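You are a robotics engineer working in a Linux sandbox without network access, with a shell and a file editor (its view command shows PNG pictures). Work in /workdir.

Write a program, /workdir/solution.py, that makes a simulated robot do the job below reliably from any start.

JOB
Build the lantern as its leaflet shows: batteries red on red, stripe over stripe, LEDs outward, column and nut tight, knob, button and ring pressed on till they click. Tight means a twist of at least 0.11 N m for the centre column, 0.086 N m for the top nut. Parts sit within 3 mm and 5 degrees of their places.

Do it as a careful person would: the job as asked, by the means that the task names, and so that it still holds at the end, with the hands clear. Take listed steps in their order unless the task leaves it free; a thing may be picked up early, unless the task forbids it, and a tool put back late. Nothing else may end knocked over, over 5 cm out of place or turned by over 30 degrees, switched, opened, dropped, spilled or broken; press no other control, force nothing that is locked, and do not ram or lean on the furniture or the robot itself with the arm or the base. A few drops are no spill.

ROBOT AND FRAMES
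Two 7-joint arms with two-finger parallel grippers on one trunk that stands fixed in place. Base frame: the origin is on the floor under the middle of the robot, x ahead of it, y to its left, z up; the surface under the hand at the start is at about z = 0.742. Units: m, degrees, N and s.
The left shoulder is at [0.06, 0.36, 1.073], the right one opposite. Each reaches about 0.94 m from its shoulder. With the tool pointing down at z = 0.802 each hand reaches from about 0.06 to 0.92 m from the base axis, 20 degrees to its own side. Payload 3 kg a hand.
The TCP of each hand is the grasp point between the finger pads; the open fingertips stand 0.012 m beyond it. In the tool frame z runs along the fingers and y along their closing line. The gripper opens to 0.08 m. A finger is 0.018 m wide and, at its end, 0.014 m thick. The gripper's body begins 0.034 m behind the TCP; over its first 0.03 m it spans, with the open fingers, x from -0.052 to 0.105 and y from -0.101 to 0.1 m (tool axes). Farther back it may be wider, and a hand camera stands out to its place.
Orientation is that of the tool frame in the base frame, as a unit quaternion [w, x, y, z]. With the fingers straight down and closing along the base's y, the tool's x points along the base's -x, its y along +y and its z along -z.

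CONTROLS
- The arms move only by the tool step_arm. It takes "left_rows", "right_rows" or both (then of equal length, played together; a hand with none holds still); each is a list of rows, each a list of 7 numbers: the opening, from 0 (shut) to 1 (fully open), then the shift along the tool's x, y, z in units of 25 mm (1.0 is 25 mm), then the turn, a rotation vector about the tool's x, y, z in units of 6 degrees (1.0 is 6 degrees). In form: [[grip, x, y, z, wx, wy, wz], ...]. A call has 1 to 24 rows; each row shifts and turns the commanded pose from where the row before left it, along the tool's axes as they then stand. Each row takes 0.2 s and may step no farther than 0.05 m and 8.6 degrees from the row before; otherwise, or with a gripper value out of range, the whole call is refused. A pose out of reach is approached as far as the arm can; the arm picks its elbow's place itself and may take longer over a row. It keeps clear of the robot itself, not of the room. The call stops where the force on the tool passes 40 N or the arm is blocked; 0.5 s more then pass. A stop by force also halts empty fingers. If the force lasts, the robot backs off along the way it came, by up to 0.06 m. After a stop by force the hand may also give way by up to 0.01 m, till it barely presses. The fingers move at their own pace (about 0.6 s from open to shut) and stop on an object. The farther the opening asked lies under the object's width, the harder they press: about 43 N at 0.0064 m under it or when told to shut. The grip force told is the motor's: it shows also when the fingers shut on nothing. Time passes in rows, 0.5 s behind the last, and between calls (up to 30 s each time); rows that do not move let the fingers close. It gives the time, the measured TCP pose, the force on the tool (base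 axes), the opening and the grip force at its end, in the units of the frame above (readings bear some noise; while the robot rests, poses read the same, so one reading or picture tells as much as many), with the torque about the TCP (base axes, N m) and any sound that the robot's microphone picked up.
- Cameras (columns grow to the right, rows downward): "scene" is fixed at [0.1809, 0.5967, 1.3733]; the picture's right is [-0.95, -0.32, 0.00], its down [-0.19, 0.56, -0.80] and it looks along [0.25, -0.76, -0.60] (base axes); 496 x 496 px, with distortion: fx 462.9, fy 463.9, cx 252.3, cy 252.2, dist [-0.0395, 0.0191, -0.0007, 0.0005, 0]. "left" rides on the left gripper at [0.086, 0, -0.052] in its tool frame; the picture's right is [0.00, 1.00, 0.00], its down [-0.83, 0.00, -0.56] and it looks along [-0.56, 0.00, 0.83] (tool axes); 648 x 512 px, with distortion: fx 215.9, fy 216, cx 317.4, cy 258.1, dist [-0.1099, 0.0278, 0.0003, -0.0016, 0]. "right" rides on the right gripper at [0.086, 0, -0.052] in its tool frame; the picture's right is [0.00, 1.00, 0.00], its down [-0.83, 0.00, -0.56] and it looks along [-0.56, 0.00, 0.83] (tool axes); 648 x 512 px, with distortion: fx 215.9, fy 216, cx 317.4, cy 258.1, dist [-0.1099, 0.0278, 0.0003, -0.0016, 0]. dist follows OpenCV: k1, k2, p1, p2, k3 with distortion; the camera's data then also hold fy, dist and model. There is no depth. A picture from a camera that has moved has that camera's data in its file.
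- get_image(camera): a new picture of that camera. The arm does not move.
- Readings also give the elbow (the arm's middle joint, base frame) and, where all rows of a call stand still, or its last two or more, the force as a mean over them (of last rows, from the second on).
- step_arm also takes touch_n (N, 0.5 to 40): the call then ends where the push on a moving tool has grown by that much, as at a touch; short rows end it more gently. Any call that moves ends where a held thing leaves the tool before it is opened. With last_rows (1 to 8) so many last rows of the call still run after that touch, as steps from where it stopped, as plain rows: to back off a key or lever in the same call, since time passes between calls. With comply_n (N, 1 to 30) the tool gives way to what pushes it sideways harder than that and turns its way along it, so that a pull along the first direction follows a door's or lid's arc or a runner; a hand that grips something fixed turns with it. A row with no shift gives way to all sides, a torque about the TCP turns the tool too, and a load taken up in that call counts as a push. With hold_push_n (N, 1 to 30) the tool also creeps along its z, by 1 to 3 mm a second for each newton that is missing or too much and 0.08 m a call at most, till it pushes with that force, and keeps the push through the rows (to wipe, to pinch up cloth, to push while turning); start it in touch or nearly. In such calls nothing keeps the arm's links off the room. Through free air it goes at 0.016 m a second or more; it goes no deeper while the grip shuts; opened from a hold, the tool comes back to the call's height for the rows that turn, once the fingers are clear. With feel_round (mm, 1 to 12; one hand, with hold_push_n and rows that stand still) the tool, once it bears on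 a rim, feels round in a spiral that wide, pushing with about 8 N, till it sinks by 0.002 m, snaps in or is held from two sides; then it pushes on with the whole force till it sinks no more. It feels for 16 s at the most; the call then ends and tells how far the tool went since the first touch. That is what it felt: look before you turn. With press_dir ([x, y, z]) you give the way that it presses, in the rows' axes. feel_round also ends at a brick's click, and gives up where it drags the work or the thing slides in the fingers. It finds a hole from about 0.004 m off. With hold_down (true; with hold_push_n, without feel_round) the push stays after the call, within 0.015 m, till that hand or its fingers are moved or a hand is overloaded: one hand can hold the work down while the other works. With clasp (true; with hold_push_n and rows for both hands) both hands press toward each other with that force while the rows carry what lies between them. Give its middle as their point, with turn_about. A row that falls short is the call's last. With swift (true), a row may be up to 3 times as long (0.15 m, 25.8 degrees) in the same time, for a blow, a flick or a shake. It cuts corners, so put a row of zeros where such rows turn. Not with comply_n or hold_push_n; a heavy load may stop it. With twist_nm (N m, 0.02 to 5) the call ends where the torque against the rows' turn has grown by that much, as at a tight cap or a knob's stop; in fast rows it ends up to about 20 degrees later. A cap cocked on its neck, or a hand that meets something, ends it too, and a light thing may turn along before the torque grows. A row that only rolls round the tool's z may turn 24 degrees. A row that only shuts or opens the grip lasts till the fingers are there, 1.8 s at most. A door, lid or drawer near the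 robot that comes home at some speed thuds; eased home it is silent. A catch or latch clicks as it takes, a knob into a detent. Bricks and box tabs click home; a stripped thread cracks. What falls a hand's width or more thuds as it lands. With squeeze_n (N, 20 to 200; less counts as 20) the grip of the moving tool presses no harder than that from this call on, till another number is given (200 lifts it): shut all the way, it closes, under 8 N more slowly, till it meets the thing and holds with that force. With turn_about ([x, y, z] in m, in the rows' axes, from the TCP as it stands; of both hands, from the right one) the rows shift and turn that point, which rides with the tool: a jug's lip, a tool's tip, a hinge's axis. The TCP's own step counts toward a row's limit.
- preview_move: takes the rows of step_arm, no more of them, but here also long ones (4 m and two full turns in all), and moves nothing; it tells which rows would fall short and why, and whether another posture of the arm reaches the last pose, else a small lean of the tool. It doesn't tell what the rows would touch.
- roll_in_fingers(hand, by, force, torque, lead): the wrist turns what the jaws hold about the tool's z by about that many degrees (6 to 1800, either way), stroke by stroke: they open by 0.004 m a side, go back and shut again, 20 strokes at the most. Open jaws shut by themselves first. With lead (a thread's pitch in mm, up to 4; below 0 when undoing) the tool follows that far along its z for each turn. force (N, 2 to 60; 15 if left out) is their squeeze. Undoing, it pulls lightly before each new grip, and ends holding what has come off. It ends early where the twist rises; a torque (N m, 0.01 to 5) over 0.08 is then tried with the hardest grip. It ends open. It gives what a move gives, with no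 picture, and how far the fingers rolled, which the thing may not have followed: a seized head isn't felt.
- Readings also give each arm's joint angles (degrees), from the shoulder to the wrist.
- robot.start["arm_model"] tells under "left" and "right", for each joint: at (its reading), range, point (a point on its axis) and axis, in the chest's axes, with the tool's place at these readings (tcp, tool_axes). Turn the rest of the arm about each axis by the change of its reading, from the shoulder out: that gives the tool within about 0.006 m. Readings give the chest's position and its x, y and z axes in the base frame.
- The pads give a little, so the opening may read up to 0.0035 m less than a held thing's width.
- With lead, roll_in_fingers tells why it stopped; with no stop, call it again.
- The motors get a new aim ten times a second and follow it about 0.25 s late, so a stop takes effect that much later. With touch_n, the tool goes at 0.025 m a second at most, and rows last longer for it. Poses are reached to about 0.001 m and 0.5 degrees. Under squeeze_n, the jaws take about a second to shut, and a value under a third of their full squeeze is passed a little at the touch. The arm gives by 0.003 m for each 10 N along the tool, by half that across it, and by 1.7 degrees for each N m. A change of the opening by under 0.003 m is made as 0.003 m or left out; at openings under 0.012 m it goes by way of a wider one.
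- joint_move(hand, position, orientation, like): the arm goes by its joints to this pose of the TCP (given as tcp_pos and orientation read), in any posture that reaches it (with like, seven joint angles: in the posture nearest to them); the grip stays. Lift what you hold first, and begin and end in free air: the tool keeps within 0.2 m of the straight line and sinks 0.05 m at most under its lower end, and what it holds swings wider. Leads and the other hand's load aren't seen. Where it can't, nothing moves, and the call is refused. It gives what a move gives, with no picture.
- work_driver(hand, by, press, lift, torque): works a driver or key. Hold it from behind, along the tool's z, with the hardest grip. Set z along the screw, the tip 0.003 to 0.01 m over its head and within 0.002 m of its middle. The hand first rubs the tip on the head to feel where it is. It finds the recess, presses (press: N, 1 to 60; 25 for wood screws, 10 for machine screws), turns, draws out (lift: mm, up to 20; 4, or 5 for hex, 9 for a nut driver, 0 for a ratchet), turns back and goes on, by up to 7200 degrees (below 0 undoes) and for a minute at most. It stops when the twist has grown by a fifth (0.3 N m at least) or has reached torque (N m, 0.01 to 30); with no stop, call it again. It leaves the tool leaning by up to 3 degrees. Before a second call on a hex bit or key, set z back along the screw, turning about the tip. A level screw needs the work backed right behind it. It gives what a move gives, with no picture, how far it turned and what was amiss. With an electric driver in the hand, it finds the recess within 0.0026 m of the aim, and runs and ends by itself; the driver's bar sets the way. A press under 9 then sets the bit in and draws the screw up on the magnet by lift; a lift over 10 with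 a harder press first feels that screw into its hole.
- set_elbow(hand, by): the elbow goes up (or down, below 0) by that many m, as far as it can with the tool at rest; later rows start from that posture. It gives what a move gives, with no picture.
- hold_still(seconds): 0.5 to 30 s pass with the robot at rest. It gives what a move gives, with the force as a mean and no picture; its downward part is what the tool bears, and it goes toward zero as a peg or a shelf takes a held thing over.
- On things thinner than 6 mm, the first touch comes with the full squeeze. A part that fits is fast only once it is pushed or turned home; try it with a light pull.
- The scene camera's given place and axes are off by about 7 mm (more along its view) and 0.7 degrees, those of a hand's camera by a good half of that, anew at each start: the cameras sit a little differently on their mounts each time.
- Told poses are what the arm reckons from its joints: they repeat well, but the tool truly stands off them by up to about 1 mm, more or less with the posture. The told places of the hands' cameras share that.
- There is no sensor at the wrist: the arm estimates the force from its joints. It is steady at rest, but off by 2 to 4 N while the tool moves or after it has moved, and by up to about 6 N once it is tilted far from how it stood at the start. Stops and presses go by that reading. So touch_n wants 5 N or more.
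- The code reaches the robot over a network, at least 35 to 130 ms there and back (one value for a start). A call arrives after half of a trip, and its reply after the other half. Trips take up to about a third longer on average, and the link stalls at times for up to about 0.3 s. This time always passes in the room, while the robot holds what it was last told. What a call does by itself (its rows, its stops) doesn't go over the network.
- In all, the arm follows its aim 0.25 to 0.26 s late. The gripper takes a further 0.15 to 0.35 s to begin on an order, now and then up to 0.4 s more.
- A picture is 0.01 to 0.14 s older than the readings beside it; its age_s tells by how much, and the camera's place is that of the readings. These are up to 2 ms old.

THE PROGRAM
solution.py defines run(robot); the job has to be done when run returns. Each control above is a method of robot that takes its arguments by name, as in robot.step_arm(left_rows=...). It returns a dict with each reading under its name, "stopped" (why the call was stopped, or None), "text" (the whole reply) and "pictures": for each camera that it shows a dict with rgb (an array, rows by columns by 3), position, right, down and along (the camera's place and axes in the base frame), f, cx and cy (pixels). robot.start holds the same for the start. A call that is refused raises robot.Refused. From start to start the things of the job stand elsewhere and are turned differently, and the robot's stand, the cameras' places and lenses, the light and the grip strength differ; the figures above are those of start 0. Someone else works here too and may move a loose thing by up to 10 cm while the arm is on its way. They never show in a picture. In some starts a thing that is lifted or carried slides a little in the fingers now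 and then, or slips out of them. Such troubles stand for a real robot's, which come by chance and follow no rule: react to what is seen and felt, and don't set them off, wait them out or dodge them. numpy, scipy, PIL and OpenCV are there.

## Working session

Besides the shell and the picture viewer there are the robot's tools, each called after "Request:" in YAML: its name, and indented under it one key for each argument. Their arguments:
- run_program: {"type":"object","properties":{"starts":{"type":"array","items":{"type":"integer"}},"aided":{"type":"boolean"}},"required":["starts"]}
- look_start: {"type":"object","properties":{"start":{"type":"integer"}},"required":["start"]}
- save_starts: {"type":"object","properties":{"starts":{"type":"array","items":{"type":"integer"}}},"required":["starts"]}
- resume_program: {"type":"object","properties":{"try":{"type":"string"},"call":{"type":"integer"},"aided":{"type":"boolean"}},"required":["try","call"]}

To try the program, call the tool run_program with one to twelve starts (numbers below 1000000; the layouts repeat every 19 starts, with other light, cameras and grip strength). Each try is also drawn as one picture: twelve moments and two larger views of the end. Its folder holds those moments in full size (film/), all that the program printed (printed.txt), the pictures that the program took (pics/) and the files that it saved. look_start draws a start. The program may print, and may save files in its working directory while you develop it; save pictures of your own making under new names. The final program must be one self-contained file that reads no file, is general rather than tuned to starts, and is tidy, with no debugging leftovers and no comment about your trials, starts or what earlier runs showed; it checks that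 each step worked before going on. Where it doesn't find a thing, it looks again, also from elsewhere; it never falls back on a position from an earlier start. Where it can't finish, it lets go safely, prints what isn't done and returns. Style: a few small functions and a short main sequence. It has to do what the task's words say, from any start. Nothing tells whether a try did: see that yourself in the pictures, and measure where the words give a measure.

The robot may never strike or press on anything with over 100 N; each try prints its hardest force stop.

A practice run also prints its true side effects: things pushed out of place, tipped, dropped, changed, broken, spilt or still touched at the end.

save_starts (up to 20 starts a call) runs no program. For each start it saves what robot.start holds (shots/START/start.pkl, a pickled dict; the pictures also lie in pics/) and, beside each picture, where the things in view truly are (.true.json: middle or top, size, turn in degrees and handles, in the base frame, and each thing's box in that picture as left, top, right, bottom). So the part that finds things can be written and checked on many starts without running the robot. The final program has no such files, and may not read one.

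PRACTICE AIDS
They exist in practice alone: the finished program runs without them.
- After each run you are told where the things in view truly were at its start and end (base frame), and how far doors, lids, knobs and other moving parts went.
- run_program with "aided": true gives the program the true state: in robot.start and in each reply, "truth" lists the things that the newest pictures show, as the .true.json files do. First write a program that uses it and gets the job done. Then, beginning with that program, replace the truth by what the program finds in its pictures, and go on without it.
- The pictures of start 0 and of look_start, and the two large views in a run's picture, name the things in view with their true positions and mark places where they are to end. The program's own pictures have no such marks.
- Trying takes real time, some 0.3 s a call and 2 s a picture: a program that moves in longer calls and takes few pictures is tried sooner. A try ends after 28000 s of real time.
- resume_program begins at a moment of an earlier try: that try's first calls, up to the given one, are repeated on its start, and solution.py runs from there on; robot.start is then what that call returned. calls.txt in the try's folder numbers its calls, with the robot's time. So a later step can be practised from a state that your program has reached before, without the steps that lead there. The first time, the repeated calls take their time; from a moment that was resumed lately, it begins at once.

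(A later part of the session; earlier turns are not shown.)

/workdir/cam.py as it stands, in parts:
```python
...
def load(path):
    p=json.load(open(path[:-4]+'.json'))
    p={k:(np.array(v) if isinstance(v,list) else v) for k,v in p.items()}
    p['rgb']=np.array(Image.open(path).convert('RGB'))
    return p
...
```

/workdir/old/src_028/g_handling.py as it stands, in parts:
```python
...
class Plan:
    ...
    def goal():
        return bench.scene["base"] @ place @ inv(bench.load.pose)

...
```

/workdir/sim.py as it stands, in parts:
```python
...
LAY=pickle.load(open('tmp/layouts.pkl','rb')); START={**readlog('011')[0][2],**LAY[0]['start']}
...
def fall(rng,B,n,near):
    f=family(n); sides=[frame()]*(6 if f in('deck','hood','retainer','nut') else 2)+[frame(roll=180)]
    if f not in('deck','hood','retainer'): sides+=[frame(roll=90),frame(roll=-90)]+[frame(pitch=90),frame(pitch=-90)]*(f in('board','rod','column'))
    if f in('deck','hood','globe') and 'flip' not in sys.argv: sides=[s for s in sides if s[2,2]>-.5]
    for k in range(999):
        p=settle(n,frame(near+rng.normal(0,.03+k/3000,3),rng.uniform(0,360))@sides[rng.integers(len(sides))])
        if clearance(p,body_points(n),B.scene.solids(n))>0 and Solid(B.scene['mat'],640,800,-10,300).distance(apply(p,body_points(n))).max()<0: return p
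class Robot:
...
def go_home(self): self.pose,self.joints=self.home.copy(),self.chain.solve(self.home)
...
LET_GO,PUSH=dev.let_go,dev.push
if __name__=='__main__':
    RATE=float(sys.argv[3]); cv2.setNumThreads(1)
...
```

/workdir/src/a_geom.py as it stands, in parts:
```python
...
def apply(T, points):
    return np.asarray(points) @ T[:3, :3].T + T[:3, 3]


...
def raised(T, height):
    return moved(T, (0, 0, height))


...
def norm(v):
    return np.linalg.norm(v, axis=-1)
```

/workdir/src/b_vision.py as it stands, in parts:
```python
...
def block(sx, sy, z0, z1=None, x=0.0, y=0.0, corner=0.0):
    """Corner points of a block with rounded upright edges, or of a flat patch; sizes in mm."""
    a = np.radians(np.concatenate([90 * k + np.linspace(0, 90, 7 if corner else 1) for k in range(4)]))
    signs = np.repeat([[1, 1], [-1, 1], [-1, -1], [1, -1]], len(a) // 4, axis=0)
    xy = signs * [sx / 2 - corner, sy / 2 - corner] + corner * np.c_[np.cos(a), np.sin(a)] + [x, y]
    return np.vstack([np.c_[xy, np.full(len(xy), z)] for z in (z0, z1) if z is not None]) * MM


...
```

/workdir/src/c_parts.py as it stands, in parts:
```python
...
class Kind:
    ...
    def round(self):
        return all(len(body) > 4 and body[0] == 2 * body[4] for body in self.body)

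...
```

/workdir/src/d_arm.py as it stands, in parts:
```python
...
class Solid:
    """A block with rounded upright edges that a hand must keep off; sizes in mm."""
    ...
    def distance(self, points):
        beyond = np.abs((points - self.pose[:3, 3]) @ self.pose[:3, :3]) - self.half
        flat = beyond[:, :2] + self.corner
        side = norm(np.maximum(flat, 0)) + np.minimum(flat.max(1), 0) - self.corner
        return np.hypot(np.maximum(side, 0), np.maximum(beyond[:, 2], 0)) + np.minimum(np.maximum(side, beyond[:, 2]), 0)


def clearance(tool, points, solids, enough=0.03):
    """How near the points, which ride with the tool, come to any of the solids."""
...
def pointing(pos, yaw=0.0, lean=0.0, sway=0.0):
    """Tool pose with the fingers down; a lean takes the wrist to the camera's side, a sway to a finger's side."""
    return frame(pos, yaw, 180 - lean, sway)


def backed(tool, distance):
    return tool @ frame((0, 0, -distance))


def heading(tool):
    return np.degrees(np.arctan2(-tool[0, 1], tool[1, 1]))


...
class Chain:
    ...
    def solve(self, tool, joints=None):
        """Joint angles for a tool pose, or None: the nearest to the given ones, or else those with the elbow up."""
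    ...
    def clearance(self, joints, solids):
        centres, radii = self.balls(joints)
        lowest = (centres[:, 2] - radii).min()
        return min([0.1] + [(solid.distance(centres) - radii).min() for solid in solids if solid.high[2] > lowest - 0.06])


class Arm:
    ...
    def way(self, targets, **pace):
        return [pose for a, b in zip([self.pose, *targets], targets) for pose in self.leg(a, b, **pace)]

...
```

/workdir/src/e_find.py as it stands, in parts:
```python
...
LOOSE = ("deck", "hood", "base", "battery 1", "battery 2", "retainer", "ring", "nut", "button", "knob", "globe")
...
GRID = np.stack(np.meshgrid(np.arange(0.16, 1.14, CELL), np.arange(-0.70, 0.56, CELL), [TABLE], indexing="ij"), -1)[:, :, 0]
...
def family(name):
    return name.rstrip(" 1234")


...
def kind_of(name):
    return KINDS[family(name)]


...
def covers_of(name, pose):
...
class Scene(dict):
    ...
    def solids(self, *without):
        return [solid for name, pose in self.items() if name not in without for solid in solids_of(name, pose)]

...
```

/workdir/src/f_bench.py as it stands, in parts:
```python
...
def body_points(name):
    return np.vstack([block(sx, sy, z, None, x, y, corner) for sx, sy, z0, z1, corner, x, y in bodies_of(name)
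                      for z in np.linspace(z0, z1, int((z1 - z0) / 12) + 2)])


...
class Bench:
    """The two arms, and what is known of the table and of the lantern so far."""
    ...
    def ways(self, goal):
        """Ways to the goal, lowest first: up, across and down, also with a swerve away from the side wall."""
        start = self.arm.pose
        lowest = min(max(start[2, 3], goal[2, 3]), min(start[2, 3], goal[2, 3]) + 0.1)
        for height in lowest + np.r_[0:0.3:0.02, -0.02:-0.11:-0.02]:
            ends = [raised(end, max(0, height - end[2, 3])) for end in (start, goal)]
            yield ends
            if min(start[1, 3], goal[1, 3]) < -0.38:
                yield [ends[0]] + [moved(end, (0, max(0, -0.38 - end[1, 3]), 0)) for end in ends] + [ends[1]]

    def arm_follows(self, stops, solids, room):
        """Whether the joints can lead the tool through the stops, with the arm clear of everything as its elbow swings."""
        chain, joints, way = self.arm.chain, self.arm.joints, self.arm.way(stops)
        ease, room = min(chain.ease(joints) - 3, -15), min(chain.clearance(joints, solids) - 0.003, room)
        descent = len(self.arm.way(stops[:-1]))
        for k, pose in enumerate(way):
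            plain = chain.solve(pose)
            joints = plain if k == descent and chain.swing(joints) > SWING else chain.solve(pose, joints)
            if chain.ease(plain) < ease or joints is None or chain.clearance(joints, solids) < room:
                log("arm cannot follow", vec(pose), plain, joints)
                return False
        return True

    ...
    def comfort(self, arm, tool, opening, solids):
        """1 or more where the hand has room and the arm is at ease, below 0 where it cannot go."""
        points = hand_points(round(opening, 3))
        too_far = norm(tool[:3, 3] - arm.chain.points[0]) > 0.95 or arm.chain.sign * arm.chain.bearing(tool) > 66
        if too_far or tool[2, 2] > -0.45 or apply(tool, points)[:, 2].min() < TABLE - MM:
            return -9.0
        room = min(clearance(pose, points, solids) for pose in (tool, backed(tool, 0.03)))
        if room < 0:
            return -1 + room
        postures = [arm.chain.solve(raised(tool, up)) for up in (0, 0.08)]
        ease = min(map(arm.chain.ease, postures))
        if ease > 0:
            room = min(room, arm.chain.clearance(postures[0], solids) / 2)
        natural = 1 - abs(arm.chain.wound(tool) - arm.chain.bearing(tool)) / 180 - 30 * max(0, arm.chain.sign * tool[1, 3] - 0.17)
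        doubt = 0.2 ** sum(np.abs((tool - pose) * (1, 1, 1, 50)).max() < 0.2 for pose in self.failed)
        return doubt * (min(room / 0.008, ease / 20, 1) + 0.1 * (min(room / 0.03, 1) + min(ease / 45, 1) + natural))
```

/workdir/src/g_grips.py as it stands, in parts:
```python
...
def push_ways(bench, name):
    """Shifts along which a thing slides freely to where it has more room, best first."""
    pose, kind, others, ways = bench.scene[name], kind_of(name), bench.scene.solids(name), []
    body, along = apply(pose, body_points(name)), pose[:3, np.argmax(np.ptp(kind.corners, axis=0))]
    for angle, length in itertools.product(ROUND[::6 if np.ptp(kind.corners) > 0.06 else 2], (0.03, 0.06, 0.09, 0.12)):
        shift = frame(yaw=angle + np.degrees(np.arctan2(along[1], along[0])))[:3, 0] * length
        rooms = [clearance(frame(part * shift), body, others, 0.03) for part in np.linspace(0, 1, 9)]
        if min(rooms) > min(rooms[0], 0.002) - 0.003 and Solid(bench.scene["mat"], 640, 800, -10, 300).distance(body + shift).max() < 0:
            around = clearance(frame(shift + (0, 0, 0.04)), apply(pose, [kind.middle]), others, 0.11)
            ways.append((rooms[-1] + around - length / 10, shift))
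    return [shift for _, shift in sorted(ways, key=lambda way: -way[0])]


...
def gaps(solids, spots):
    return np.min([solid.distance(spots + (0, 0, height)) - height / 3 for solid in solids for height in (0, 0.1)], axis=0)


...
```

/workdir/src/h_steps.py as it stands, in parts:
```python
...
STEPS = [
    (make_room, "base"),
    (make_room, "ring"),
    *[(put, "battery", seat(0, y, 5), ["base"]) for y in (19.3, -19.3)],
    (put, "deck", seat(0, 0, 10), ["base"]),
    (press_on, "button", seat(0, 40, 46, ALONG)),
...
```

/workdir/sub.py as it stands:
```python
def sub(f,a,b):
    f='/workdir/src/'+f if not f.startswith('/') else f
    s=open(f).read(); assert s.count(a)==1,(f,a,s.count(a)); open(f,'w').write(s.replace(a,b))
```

```bash
cd /workdir && python3 - <<'EOF'
from sub import sub
sub('f_bench.py','''        """Ways to the goal, lowest first: up, across and down, also with a swerve away from the side wall."""''',
'''        """Ways to the goal, lowest first: up, across and down, also off the side wall or with the hand set upright."""''')
sub('f_bench.py','''for end in ends] + [ends[1]]
''','''for end in ends] + [ends[1]]
            if max(start[2, 2], goal[2, 2]) > -0.95 and height > min(start[2, 3], goal[2, 3]) + 0.05:
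                stops = [pointing(end[:3, 3], heading(end)) for end in ends]
                yield ([raised(start, 0.02)] * (start[2, 2] > -0.95) + stops + [raised(goal, 0.04)] * (goal[2, 2] > -0.95))
''')
sub('f_bench.py','yield ([raised(start, 0.02)] * (start[2, 2] > -0.95) + stops + [raised(goal, 0.04)] * (goal[2, 2] > -0.95))',
 'yield [raised(start, 0.02)][:int(start[2, 2] > -0.95)] + stops + [raised(goal, 0.04)][:int(goal[2, 2] > -0.95)]')
EOF
export OMP_NUM_THREADS=1 OPENBLAS_NUM_THREADS=1; python3 sim.py 29 0 0.08 v | cut -c1-230 | tail -1;  python3 sim.py 12 0 0.08 v | cut -c1-230 | tail -8; cp tmp/m.png tmp/m1.png;  python3 sim.py 2 0 0.08 v | cut -c1-230 | tail -22; python3 -c "
from PIL import Image; import numpy as np
Image.fromarray(np.vstack([np.array(Image.open(f))[100:] for f in ('tmp/m1.png','tmp/m.png')])).resize((800,930)).save('tmp/a.png')"
```

```text
29 FAIL battery: there is no clear way for the arm 3s 5 s:base DROP:battery2(180) s:battery1 s:battery2 noway
plan battery 1 1.32 False
dropped battery 1 [457.26  63.29 753.   -86.19 -30.54  30.54]
lost: the battery 1 slipped
plan battery 2 1.03 False
plan battery 1 -0.85 False
shift battery 1 -1.0 None
push battery 1 None
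12 FAIL battery: no hand can get at the battery 14s 3 DROP:battery1(90) s:battery1? p:battery1?
dropped battery 1 [399.44 -84.91 753.    62.77  78.57  78.57]
lost: the battery 1 slipped
plan battery 1 -0.85 False
shift battery 2 4.92 (array([ -0. ,   0. ,  17.5,  -0. , 180. ,   0. ]), np.float64(0.0))
table battery 2 [720.   200.   759.5   46.59 173.87  -0.  ] [0. 0. 0.]
plan battery 2 0.88 False
plan battery 1 -0.85 False
shift battery 1 -1.0 None
push battery 1 ('right', array([ 299.09, -113.58,  756.85,  113.25,  -90.48,   46.91]), array([29.26,  6.62,  0.  ]))
floor [0. 0. 0.] [0. 0. 0.]
pushed [29.26  6.62  2.6 ] [0. 0. 0.] False
lost: the battery 1 has to be found again
plan battery 1 -0.85 False
shift battery 1 -1.0 None
push battery 1 ('left', array([ 547.94,  -66.18,  759.59, -154.2 ,   63.64,  -30.7 ]), array([-29.26,  -6.62,   0.  ]))
floor [0. 0. 0.] [0. 0. 0.]
pushed [-29.26  -6.62   2.6 ] [0. 0. 0.] False
lost: the battery 1 has to be found again
plan battery 1 -0.85 False
shift battery 1 -1.0 None
push battery 1 None
2 FAIL battery: no hand can get at the battery 31s 10 s:base DROP:battery1(0) DROP:battery1(90) s:battery2 s:battery1? p:battery1 s:battery1? p:battery1 s:battery1? p:battery1?
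```

View /workdir/tmp/a.png

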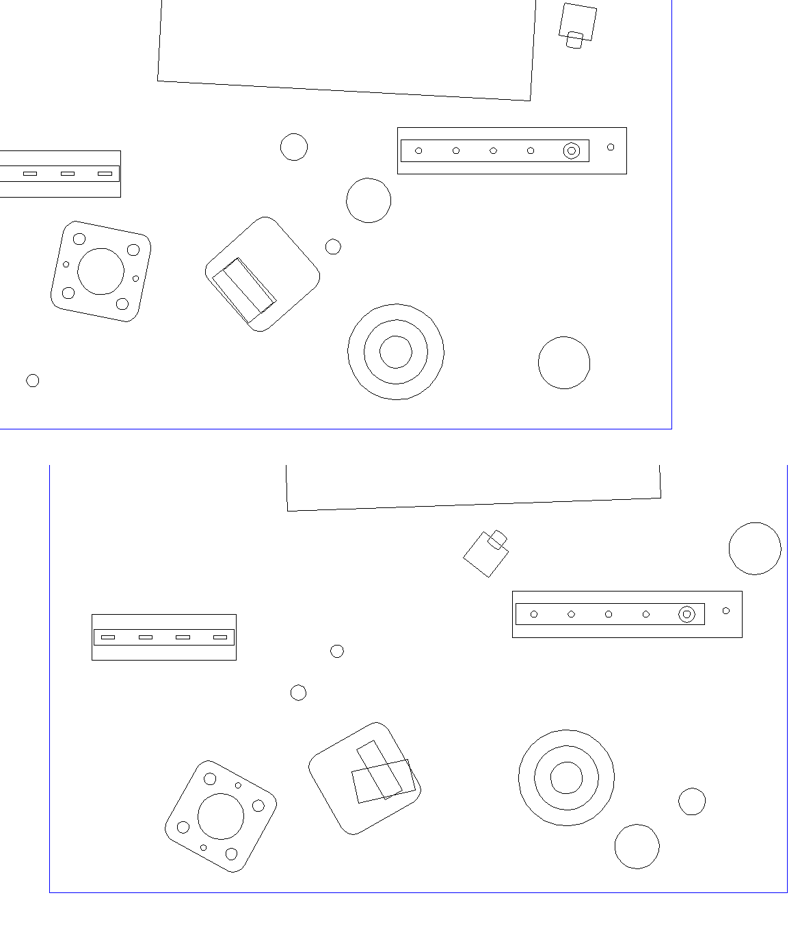

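```bash
cd /workdir && python3 - <<'EOF'
from sub import sub
sub('g_grips.py','body, along = apply(pose, body_points(name)),','body, along = apply(raised(pose, 0.002), body_points(name)),')
sub('/workdir/sim.py',"if clearance(p,body_points(n),B.scene.solids(n))>0 and","if clearance(p,np.vstack([body_points(n),kind_of(n).middle]),B.scene.solids(n))>.0005 and")
EOF
export OMP_NUM_THREADS=1 OPENBLAS_NUM_THREADS=1; python3 sim.py 29 0 0.08 v vv| cut -c1-230 | tail -95 | head -24
```

```text
shift base 4.69 (array([  0. , -44.7,  25.5, 180. ,   0. ,  -0. ]), np.float64(0.0))
floor [0. 0. 0.] [0. 0. 0.]
table base [442.35  18.71 767.5   46.59 173.87  -0.  ] [0. 0. 0.]
plan battery 2 0.95 False
dropped battery 2 [441.77 168.24 777.2  179.96  -3.61  -0.  ]
lost: the battery 2 slipped
plan battery 2 -0.85 False
shift battery 1 4.92 (array([  0. ,   0. ,  17.5,   0. , 180. ,  -0. ]), np.float64(0.0))
table battery 1 [700.   240.   759.5   46.59 173.87  -0.  ] [0. 0. 0.]
plan battery 1 1.37 False
plan battery 2 -0.85 False
shift battery 2 3.12 (array([ -0.  ,  -0.  ,  17.5 , -38.96,   0.  , 175.73]), np.float64(123.50000000000001))
table battery 2 [ 700.09  240.    778.9  -171.67    0.     54.13] [0. 0. 0.]
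lost: the battery 2 has to be found again
arm cannot follow [ 728.77  240.    845.93 -171.67    0.     54.13] None None
arm cannot follow [ 728.77  240.    839.85 -171.67    0.     54.13] None None
arm cannot follow [ 728.77  240.    855.93 -171.67    0.     54.13] None None
arm cannot follow [ 728.77  240.    839.85 -171.67    0.     54.13] None None
arm cannot follow [ 728.77  240.    850.57 -171.67    0.     54.13] None None
arm cannot follow [ 728.77  240.    839.85 -171.67    0.     54.13] None None
arm cannot follow [ 728.77  240.    857.24 -171.67    0.     54.13] None None
arm cannot follow [ 728.77  240.    839.85 -171.67    0.     54.13] None None
arm cannot follow [ 728.77  240.    852.89 -171.67    0.     54.13] None None
arm cannot follow [ 728.77  240.    839.85 -171.67    0.     54.13] None None
```

```bash
cd /workdir && python3 - <<'EOF'
from sub import sub
sub('f_bench.py','postures = [arm.chain.solve(raised(tool, up)) for up in (0, 0.08)]','postures = [arm.chain.solve(pose) for pose in (tool, raised(backed(tool, 0.05), 0.03))]')
sub('f_bench.py','''        descent = len(self.arm.way(stops[:-1]))
        for k, pose in enumerate(way):
''','''        descent = len(self.arm.way(stops[:-1]))
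        for k, pose in list(enumerate(way))[2:]:
''')
EOF
export OMP_NUM_THREADS=1 OPENBLAS_NUM_THREADS=1; python3 sim.py 23 0 0.08 v | cut -c1-200 | grep -v "^floor\|^table" | awk '/board 4/{f=1} f' | head -24;  (python3 sim.py 0 120 0.08 > tmp/sim1.txt 2>&1 &)
```

```text
plan board 4 1.32 False
dropped board 4 [708.1  -94.17 749.   -48.68 -94.48  94.48]
lost: the board 4 slipped
plan board 3 1.32 False
plan board 1 1.34 False
dropped board 1 [662.53 327.33 749.    63.74  77.29  77.29]
lost: the board 1 slipped
plan board 2 1.33 False
plan board 4 -0.84 False
shift board 4 -1.0 None
push board 4 None
shift board 1 -1.0 None
push board 1 ('left', array([ 752.36,  353.68,  755.92, -106.79, -129.5 ,  -14.06]), array([-117.8 ,  -22.85,    0.  ]))
pushed [-117.8   -22.85   -0.3 ] [0. 0. 0.] False
lost: the board 1 has to be found again
plan board 4 -0.84 False
shift board 4 -1.0 None
push board 4 None
shift board 1 3.6 (array([  0.  ,   5.  ,  35.  ,  69.28,  69.28, -69.28]), np.float64(89.99999999999999))
lost: the board 1 has to be found again
plan board 4 -0.84 False
shift board 4 -1.0 None
push board 4 None
shift board 1 4.22 (array([  0.  ,   7.68,  35.  ,  88.44, -19.61, -19.61]), np.float64(42.65377290316406))
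```

View /workdir/tmp/m.png

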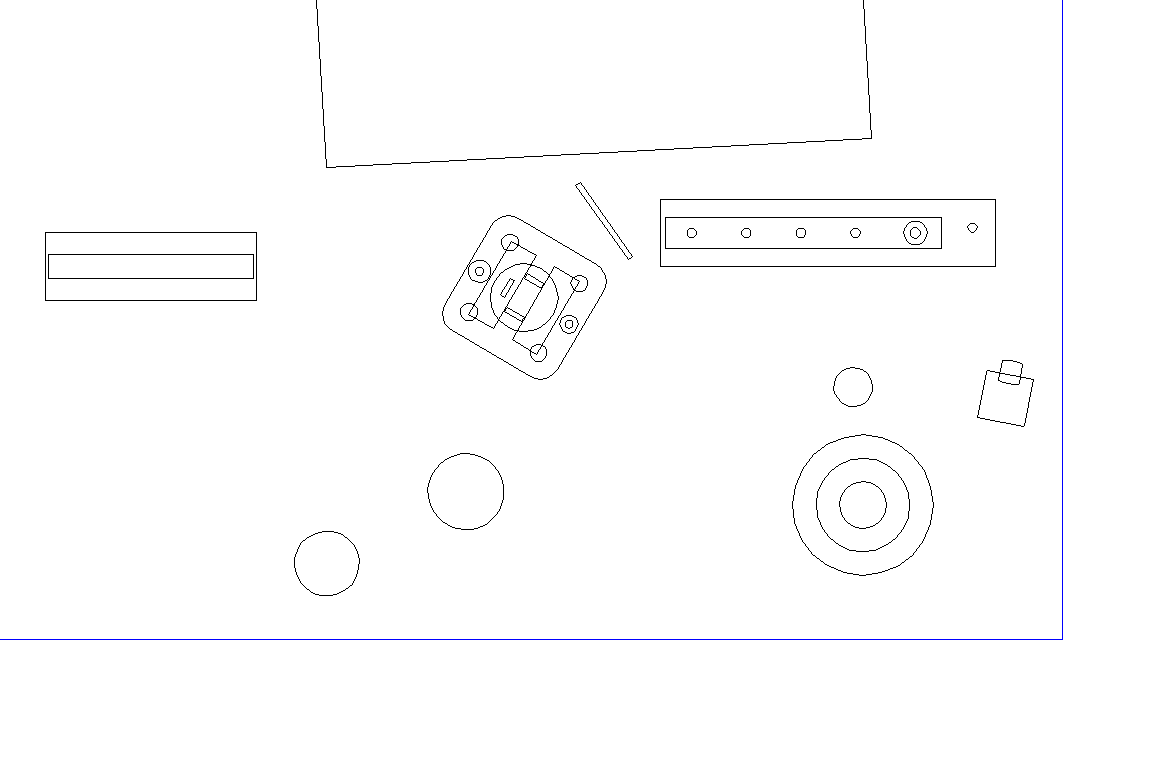

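```bash
cd /workdir && sleep 570; wc -l tmp/sim1.txt; grep FAIL tmp/sim1.txt | cut -c1-250
```

```text
53 tmp/sim1.txt
12 FAIL ring: no hand can get at the ring 36s 12 DROP:battery1(90) s:battery1 s:button s:ring? p:ring s:ring? p:ring noway s:ring? p:ring s:ring? p:ring?
21 FAIL rod: no hand can get at the rod 39s 10 s:base s:battery1 s:battery2 DROP:deck(0) s:button? s:globe s:button DROP:rod1(90) s:rod1? p:rod1?
23 FAIL board: no hand can get at the board 31s 18 s:battery1 DROP:battery1(90) s:battery1 s:knob DROP:board4(89) DROP:board1(89) s:board4? p:board4? s:board1? p:board1 s:board4? p:board4? s:board1 s:board4? p:board4? s:board1 s:board4? p:board4?
44 FAIL nut: no hand can get at the nut 97s 4 s:nut? p:nut s:nut? p:nut?
39 FAIL board: the board could not be brought 167s 35 rd2? p:board2 s:board2? p:board2 s:board2? p:board2 s:board2? p:board2 s:board2? p:board2 s:board2? p:board2 s:board2? p:board2 s:board2? p:board2 s:board2? p:board2 s:board2? p:board2 s:board2? p
51 FAIL knob: no hand can get at the knob 25s 2 s:knob? p:knob?
```

```bash
cd /workdir && sleep 575; wc -l tmp/sim1.txt; grep FAIL tmp/sim1.txt | cut -c1-250
```

```text
100 tmp/sim1.txt
12 FAIL ring: no hand can get at the ring 36s 12 DROP:battery1(90) s:battery1 s:button s:ring? p:ring s:ring? p:ring noway s:ring? p:ring s:ring? p:ring?
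21 FAIL rod: no hand can get at the rod 39s 10 s:base s:battery1 s:battery2 DROP:deck(0) s:button? s:globe s:button DROP:rod1(90) s:rod1? p:rod1?
23 FAIL board: no hand can get at the board 31s 18 s:battery1 DROP:battery1(90) s:battery1 s:knob DROP:board4(89) DROP:board1(89) s:board4? p:board4? s:board1? p:board1 s:board4? p:board4? s:board1 s:board4? p:board4? s:board1 s:board4? p:board4?
44 FAIL nut: no hand can get at the nut 97s 4 s:nut? p:nut s:nut? p:nut?
39 FAIL board: the board could not be brought 167s 35 rd2? p:board2 s:board2? p:board2 s:board2? p:board2 s:board2? p:board2 s:board2? p:board2 s:board2? p:board2 s:board2? p:board2 s:board2? p:board2 s:board2? p:board2 s:board2? p:board2 s:board2? p
51 FAIL knob: no hand can get at the knob 25s 2 s:knob? p:knob?
54 FAIL nut: no hand can get at the nut 63s 4 s:battery1 DROP:retainer(0) s:nut? p:nut?
58 FAIL battery: the battery could not be brought 14s 17 s:base s:battery2*16
62 FAIL ring: no hand can get at the ring 45s 8 s:battery1 DROP:ring(99) s:ring? p:ring s:ring? p:ring s:ring? p:ring?
68 FAIL nut: no hand can get at the nut 60s 4 s:base DROP:rod1(90) s:nut? p:nut?
73 FAIL battery: the battery could not be brought 13s 16 s:battery2*16
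74 FAIL battery: the battery could not be brought 17s 20 s:base DROP:battery1(90) s:battery2 DROP:battery2(0) s:battery1*16
77 FAIL nut: no hand can get at the nut 97s 6 DROP:deck(0)*2 s:nut? p:nut s:nut? p:nut?
86 FAIL ring: no hand can get at the ring 43s 17 s:base DROP:battery1(90) s:battery1 DROP:battery1(90) s:battery1 s:ring? p:ring s:ring? p:ring s:ring? p:ring noway s:ring? p:ring noway s:ring? p:ring?
90 FAIL battery: the battery could not be brought 15s 16 s:battery1*16
92 FAIL battery: the battery could not be brought 16s 16 s:battery1*16
87 FAIL ring: no hand can get at the ring 87s 13 DROP:knob(89) s:knob DROP:retainer(0) s:nut DROP:ring(99) s:ring? p:ring s:ring DROP:ring(0) s:ring? p:ring s:ring? p:ring?
```

```bash
cd /workdir && sleep 120; python3 - <<'EOF'
from sub import sub
sub('/workdir/sim.py',"""    short=[""","""    if res!='ok': pickle.dump((dict(B.scene),B.built,B.fallen,STEPS.index(st) if 0 else [id(s) for s in STEPS].index(id(st)),B.arms.index(B.arm),B.arm.pose,B.arm.joints),open(f'tmp/sf_{seed}.pkl','wb'))
    short=[""")
EOF
cat > simshow.py <<'EOF'
from sim import *
def case(seed):
    sc,built,fallen,k,arm,pose,joints=pickle.load(open(f'tmp/sf_{seed}.pkl','rb'))
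    B=Bench(Robot); B.scene.update(sc); B.built,B.fallen=built,fallen
    for a in B.arms: a.go_home()
    B.arm=B.arms[arm]; return B,STEPS[k]
if __name__=='__main__':
    ims=[]
    for seed in sys.argv[1].split(','):
        B,st=case(seed); s=.45; im=np.full((300,480,3),255,'uint8')
        f=lambda p:(np.c_[(0.48-p[:,1])*1000,(0.9-p[:,0])*1000]*s).round().astype(np.int32)
        for n,p in B.scene.items():
            if n=='mat': cv2.polylines(im,[f(apply(p,block(666,830,0)))],True,(0,0,255)); continue
            col=(255,0,0) if family(n)==st[1] and n not in B.built else (0,150,0) if n in B.built else (0,0,0)
            for c in covers_of(n,p) or [apply(p,kind_of(n).corners)]: cv2.polylines(im,[cv2.convexHull(f(c))],True,col)
        cv2.putText(im,f'{seed} {st[1]}',(3,12),0,.45,(0,0,0)); cv2.rectangle(im,(0,0),(479,299),(128,128,128)); ims.append(im)
    ims+=[ims[0]*0]*(-len(ims)%3)
    Image.fromarray(np.vstack([np.hstack(ims[i:i+3]) for i in range(0,len(ims),3)])).save('tmp/a.png')
EOF
wc -l tmp/sim1.txt; grep FAIL tmp/sim1.txt | tail -n +18 | cut -c1-200; pkill -f sim.py; export OMP_NUM_THREADS=1 OPENBLAS_NUM_THREADS=1; timeout 440 python3 sim.py 12,21,44,51,54,58,62,68,73,77,86,87 0 0.08 >/dev/null; python3 simshow.py 12,21,44,51,54,58,62,68,73,77,86,87
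```

```text
107 tmp/sim1.txt
102 FAIL board: no hand can get at the board 79s 14 s:base DROP:deck(0) DROP:button(0) DROP:board3(89) s:board3? p:board3 s:board3? p:board3 s:board3? p:board3 s:board3? p:board3 s:board3? p:board3?Traceback (most recent call last):
  File "/workdir/simshow.py", line 10, in <module>
    B,st=case(seed); s=.45; im=np.full((300,480,3),255,'uint8')
         ~~~~^^^^^^
  File "/workdir/simshow.py", line 3, in case
    sc,built,fallen,k,arm,pose,joints=pickle.load(open(f'tmp/sf_{seed}.pkl','rb'))
                                                  ~~~~^^^^^^^^^^^^^^^^^^^^^^^^^^^
FileNotFoundError: [Errno 2] No such file or directory: 'tmp/sf_87.pkl'
```

View /workdir/tmp/a.png

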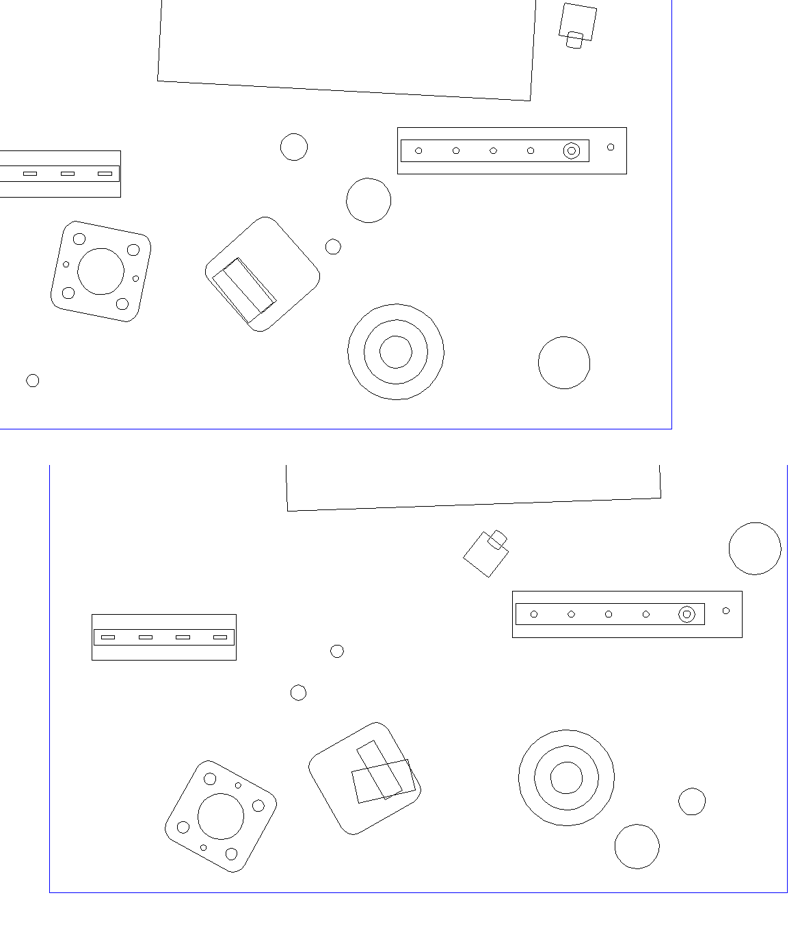

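```bash
cd /workdir; pgrep -af sim.py; ls tmp/sf_*; python3 simshow.py $(ls tmp/sf_* | sed 's/[^0-9]//g' | sort -n | paste -sd,) && echo drawn
```

```text
tmp/sf_12.pkl
tmp/sf_21.pkl
tmp/sf_44.pkl
tmp/sf_51.pkl
tmp/sf_54.pkl
tmp/sf_58.pkl
tmp/sf_62.pkl
tmp/sf_68.pkl
tmp/sf_73.pkl
tmp/sf_77.pkl
tmp/sf_86.pkl
drawn
```

View /workdir/tmp/a.png

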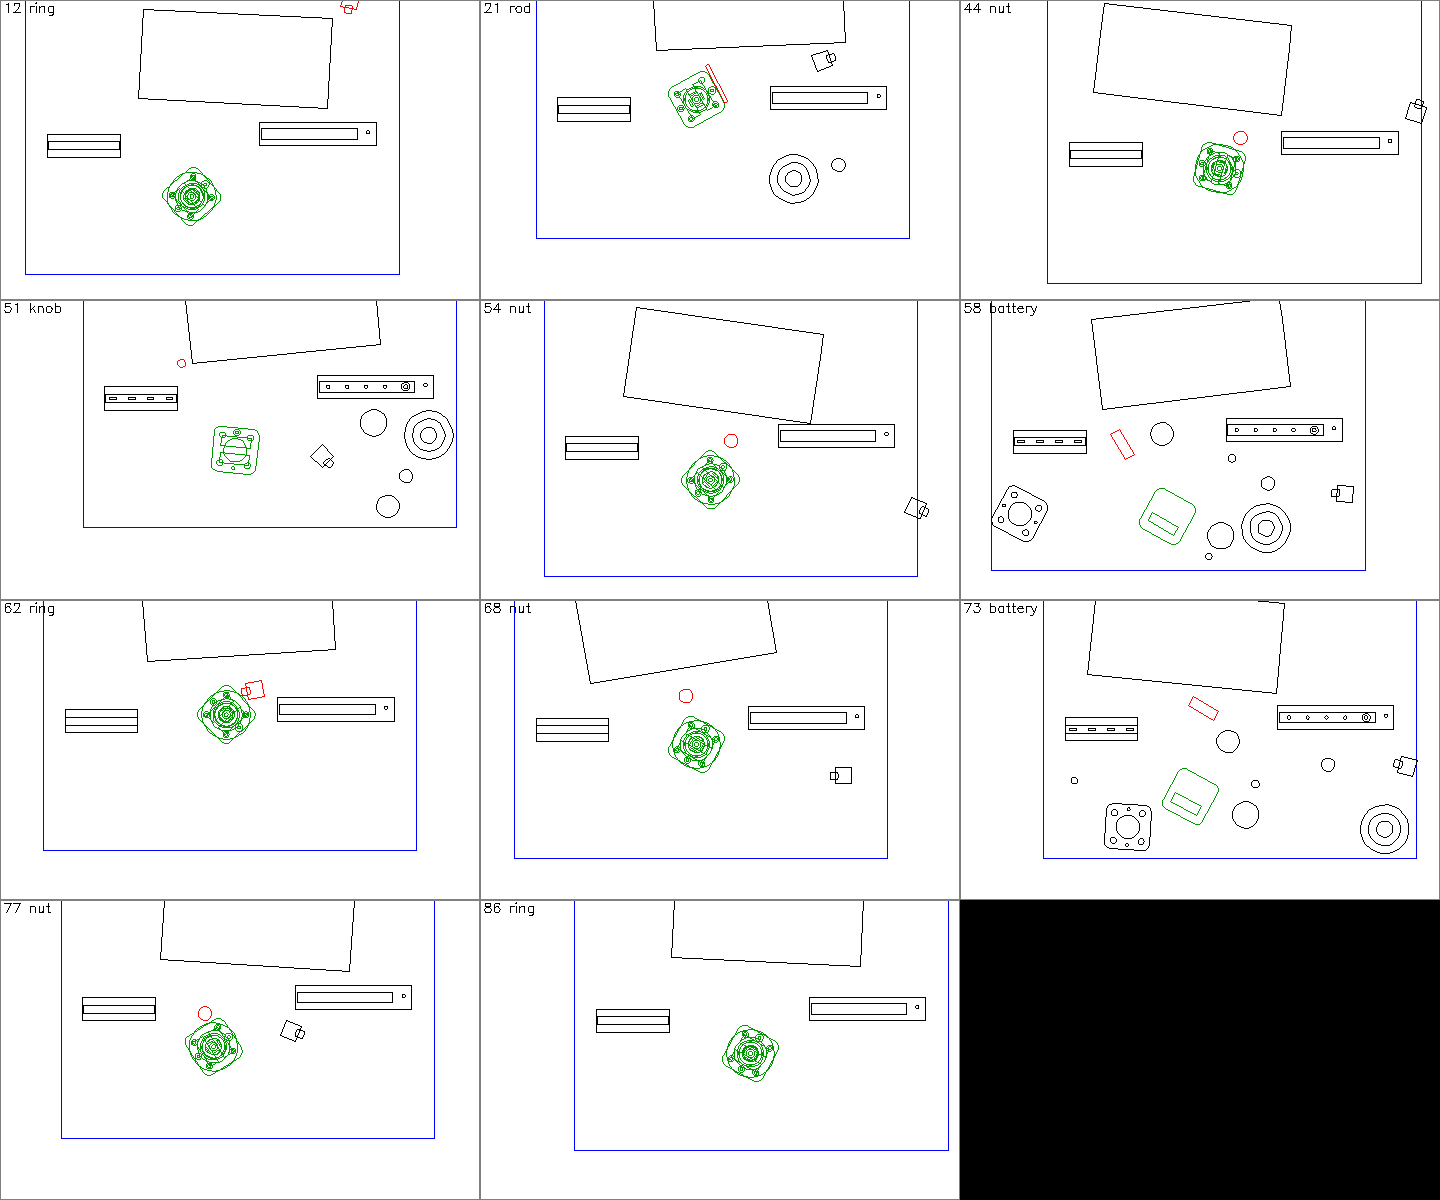

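```bash
cd /workdir && cat > t.py <<'EOF'
from sim import *
for s,st in sorted(LAY.items()):
    B=Bench(Robot); B.scene.update(st['scene']); scene=B.scene
    spots = np.vstack([GRID[::5, ::5].reshape(-1, 3), scene['base'][:3, 3]])
    spots = spots[Solid(scene["mat"], 540, 680, -10, 10).distance(spots) < 0]
    reach=np.maximum(*(norm((spots - h.chain.points[0])[:, :2]) for h in B.arms))
    easy=(reach < 0.72) & (np.abs(spots[:, 1]) < 0.15) & (spots[:, 0] > max(0.37, scene["mat"][0, 3] - 0.22))
    g,f=gaps(scene.solids('base'),spots),gaps(scene.solids(*LOOSE),spots)
    low=np.min([so.distance(spots+(0,0,.003)) for so in scene.solids('base')],axis=0)
    out=[]
    for w in (np.minimum(g,.085)+np.minimum(f,.15)/4, np.minimum(g,.08)/3+np.minimum(f,.16)/2-(low<.073)):
        k=np.argmax(w-.05*abs(spots[:,1])-.01*norm(spots-scene['base'][:3,3])-~easy); out.append('%s g%.0f low%.0f f%.0f'%((spots[k,:2]*1000).round(),g[k]*1000,low[k]*1000,f[k]*1000))
    m=min((clearance(scene[n],body_points(n)+(0,0,.002),scene.solids(n),.1),n) for n in LOOSE)
    print(s,' | '.join(out),'tightest %.0f %s'%(m[0]*1000,m[1]))
EOF
python3 t.py
```

```text
0 [ 550. -100.] g90 low105 f107 | [460. -60.] g67 low77 f128 tightest 28 globe
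1 [650.  10.] g91 low98 f139 | [640.  10.] g82 low96 f143 tightest 2 hood
2 [510.  50.] g90 low121 f149 | [500.  60.] g88 low116 f162 tightest 14 retainer
3 [490.  60.] g85 low87 f126 | [460.  70.] g70 low74 f149 tightest 13 battery 1
4 [520. -90.] g91 low91 f153 | [510. -90.] g83 low83 f157 tightest 8 battery 1
5 [ 470. -150.] g92 low92 f159 | [ 470. -140.] g82 low82 f159 tightest 18 ring
6 [580.  50.] g90 low105 f122 | [370. -40.] g59 low81 f166 tightest 11 ring
7 [ 420. -150.] g84 low100 f204 | [ 430. -150.] g81 low95 f197 tightest 10 ring
8 [370. -40.] g120 low127 f151 | [370. -70.] g105 low108 f163 tightest 7 battery 2
9 [550.   0.] g126 low133 f153 | [530.   0.] g111 low115 f164 tightest 1 knob
10 [510.   0.] g119 low139 f153 | [490.   0.] g118 low138 f165 tightest 20 battery 2
11 [480.  30.] g95 low95 f152 | [460.  30.] g81 low81 f164 tightest -1 nut
12 [370.   0.] g95 low111 f154 | [370. -20.] g94 low110 f163 tightest 10 knob
13 [570. -60.] g84 low87 f136 | [550. -40.] g69 low80 f162 tightest -0 button
14 [420.   0.] g99 low116 f154 | [420. -20.] g96 low112 f162 tightest 9 nut
15 [590. -30.] g86 low101 f160 | [590. -30.] g86 low101 f160 tightest 2 battery 2
16 [630. -80.] g67 low67 f141 | [ 470. -200.] g80 low80 f208 tightest 18 knob
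17 [470. -20.] g93 low93 f191 | [480. -10.] g80 low80 f178 tightest 3 globe
18 [430. -20.] g86 low86 f163 | [430. -20.] g86 low86 f163 tightest 5 deck
```

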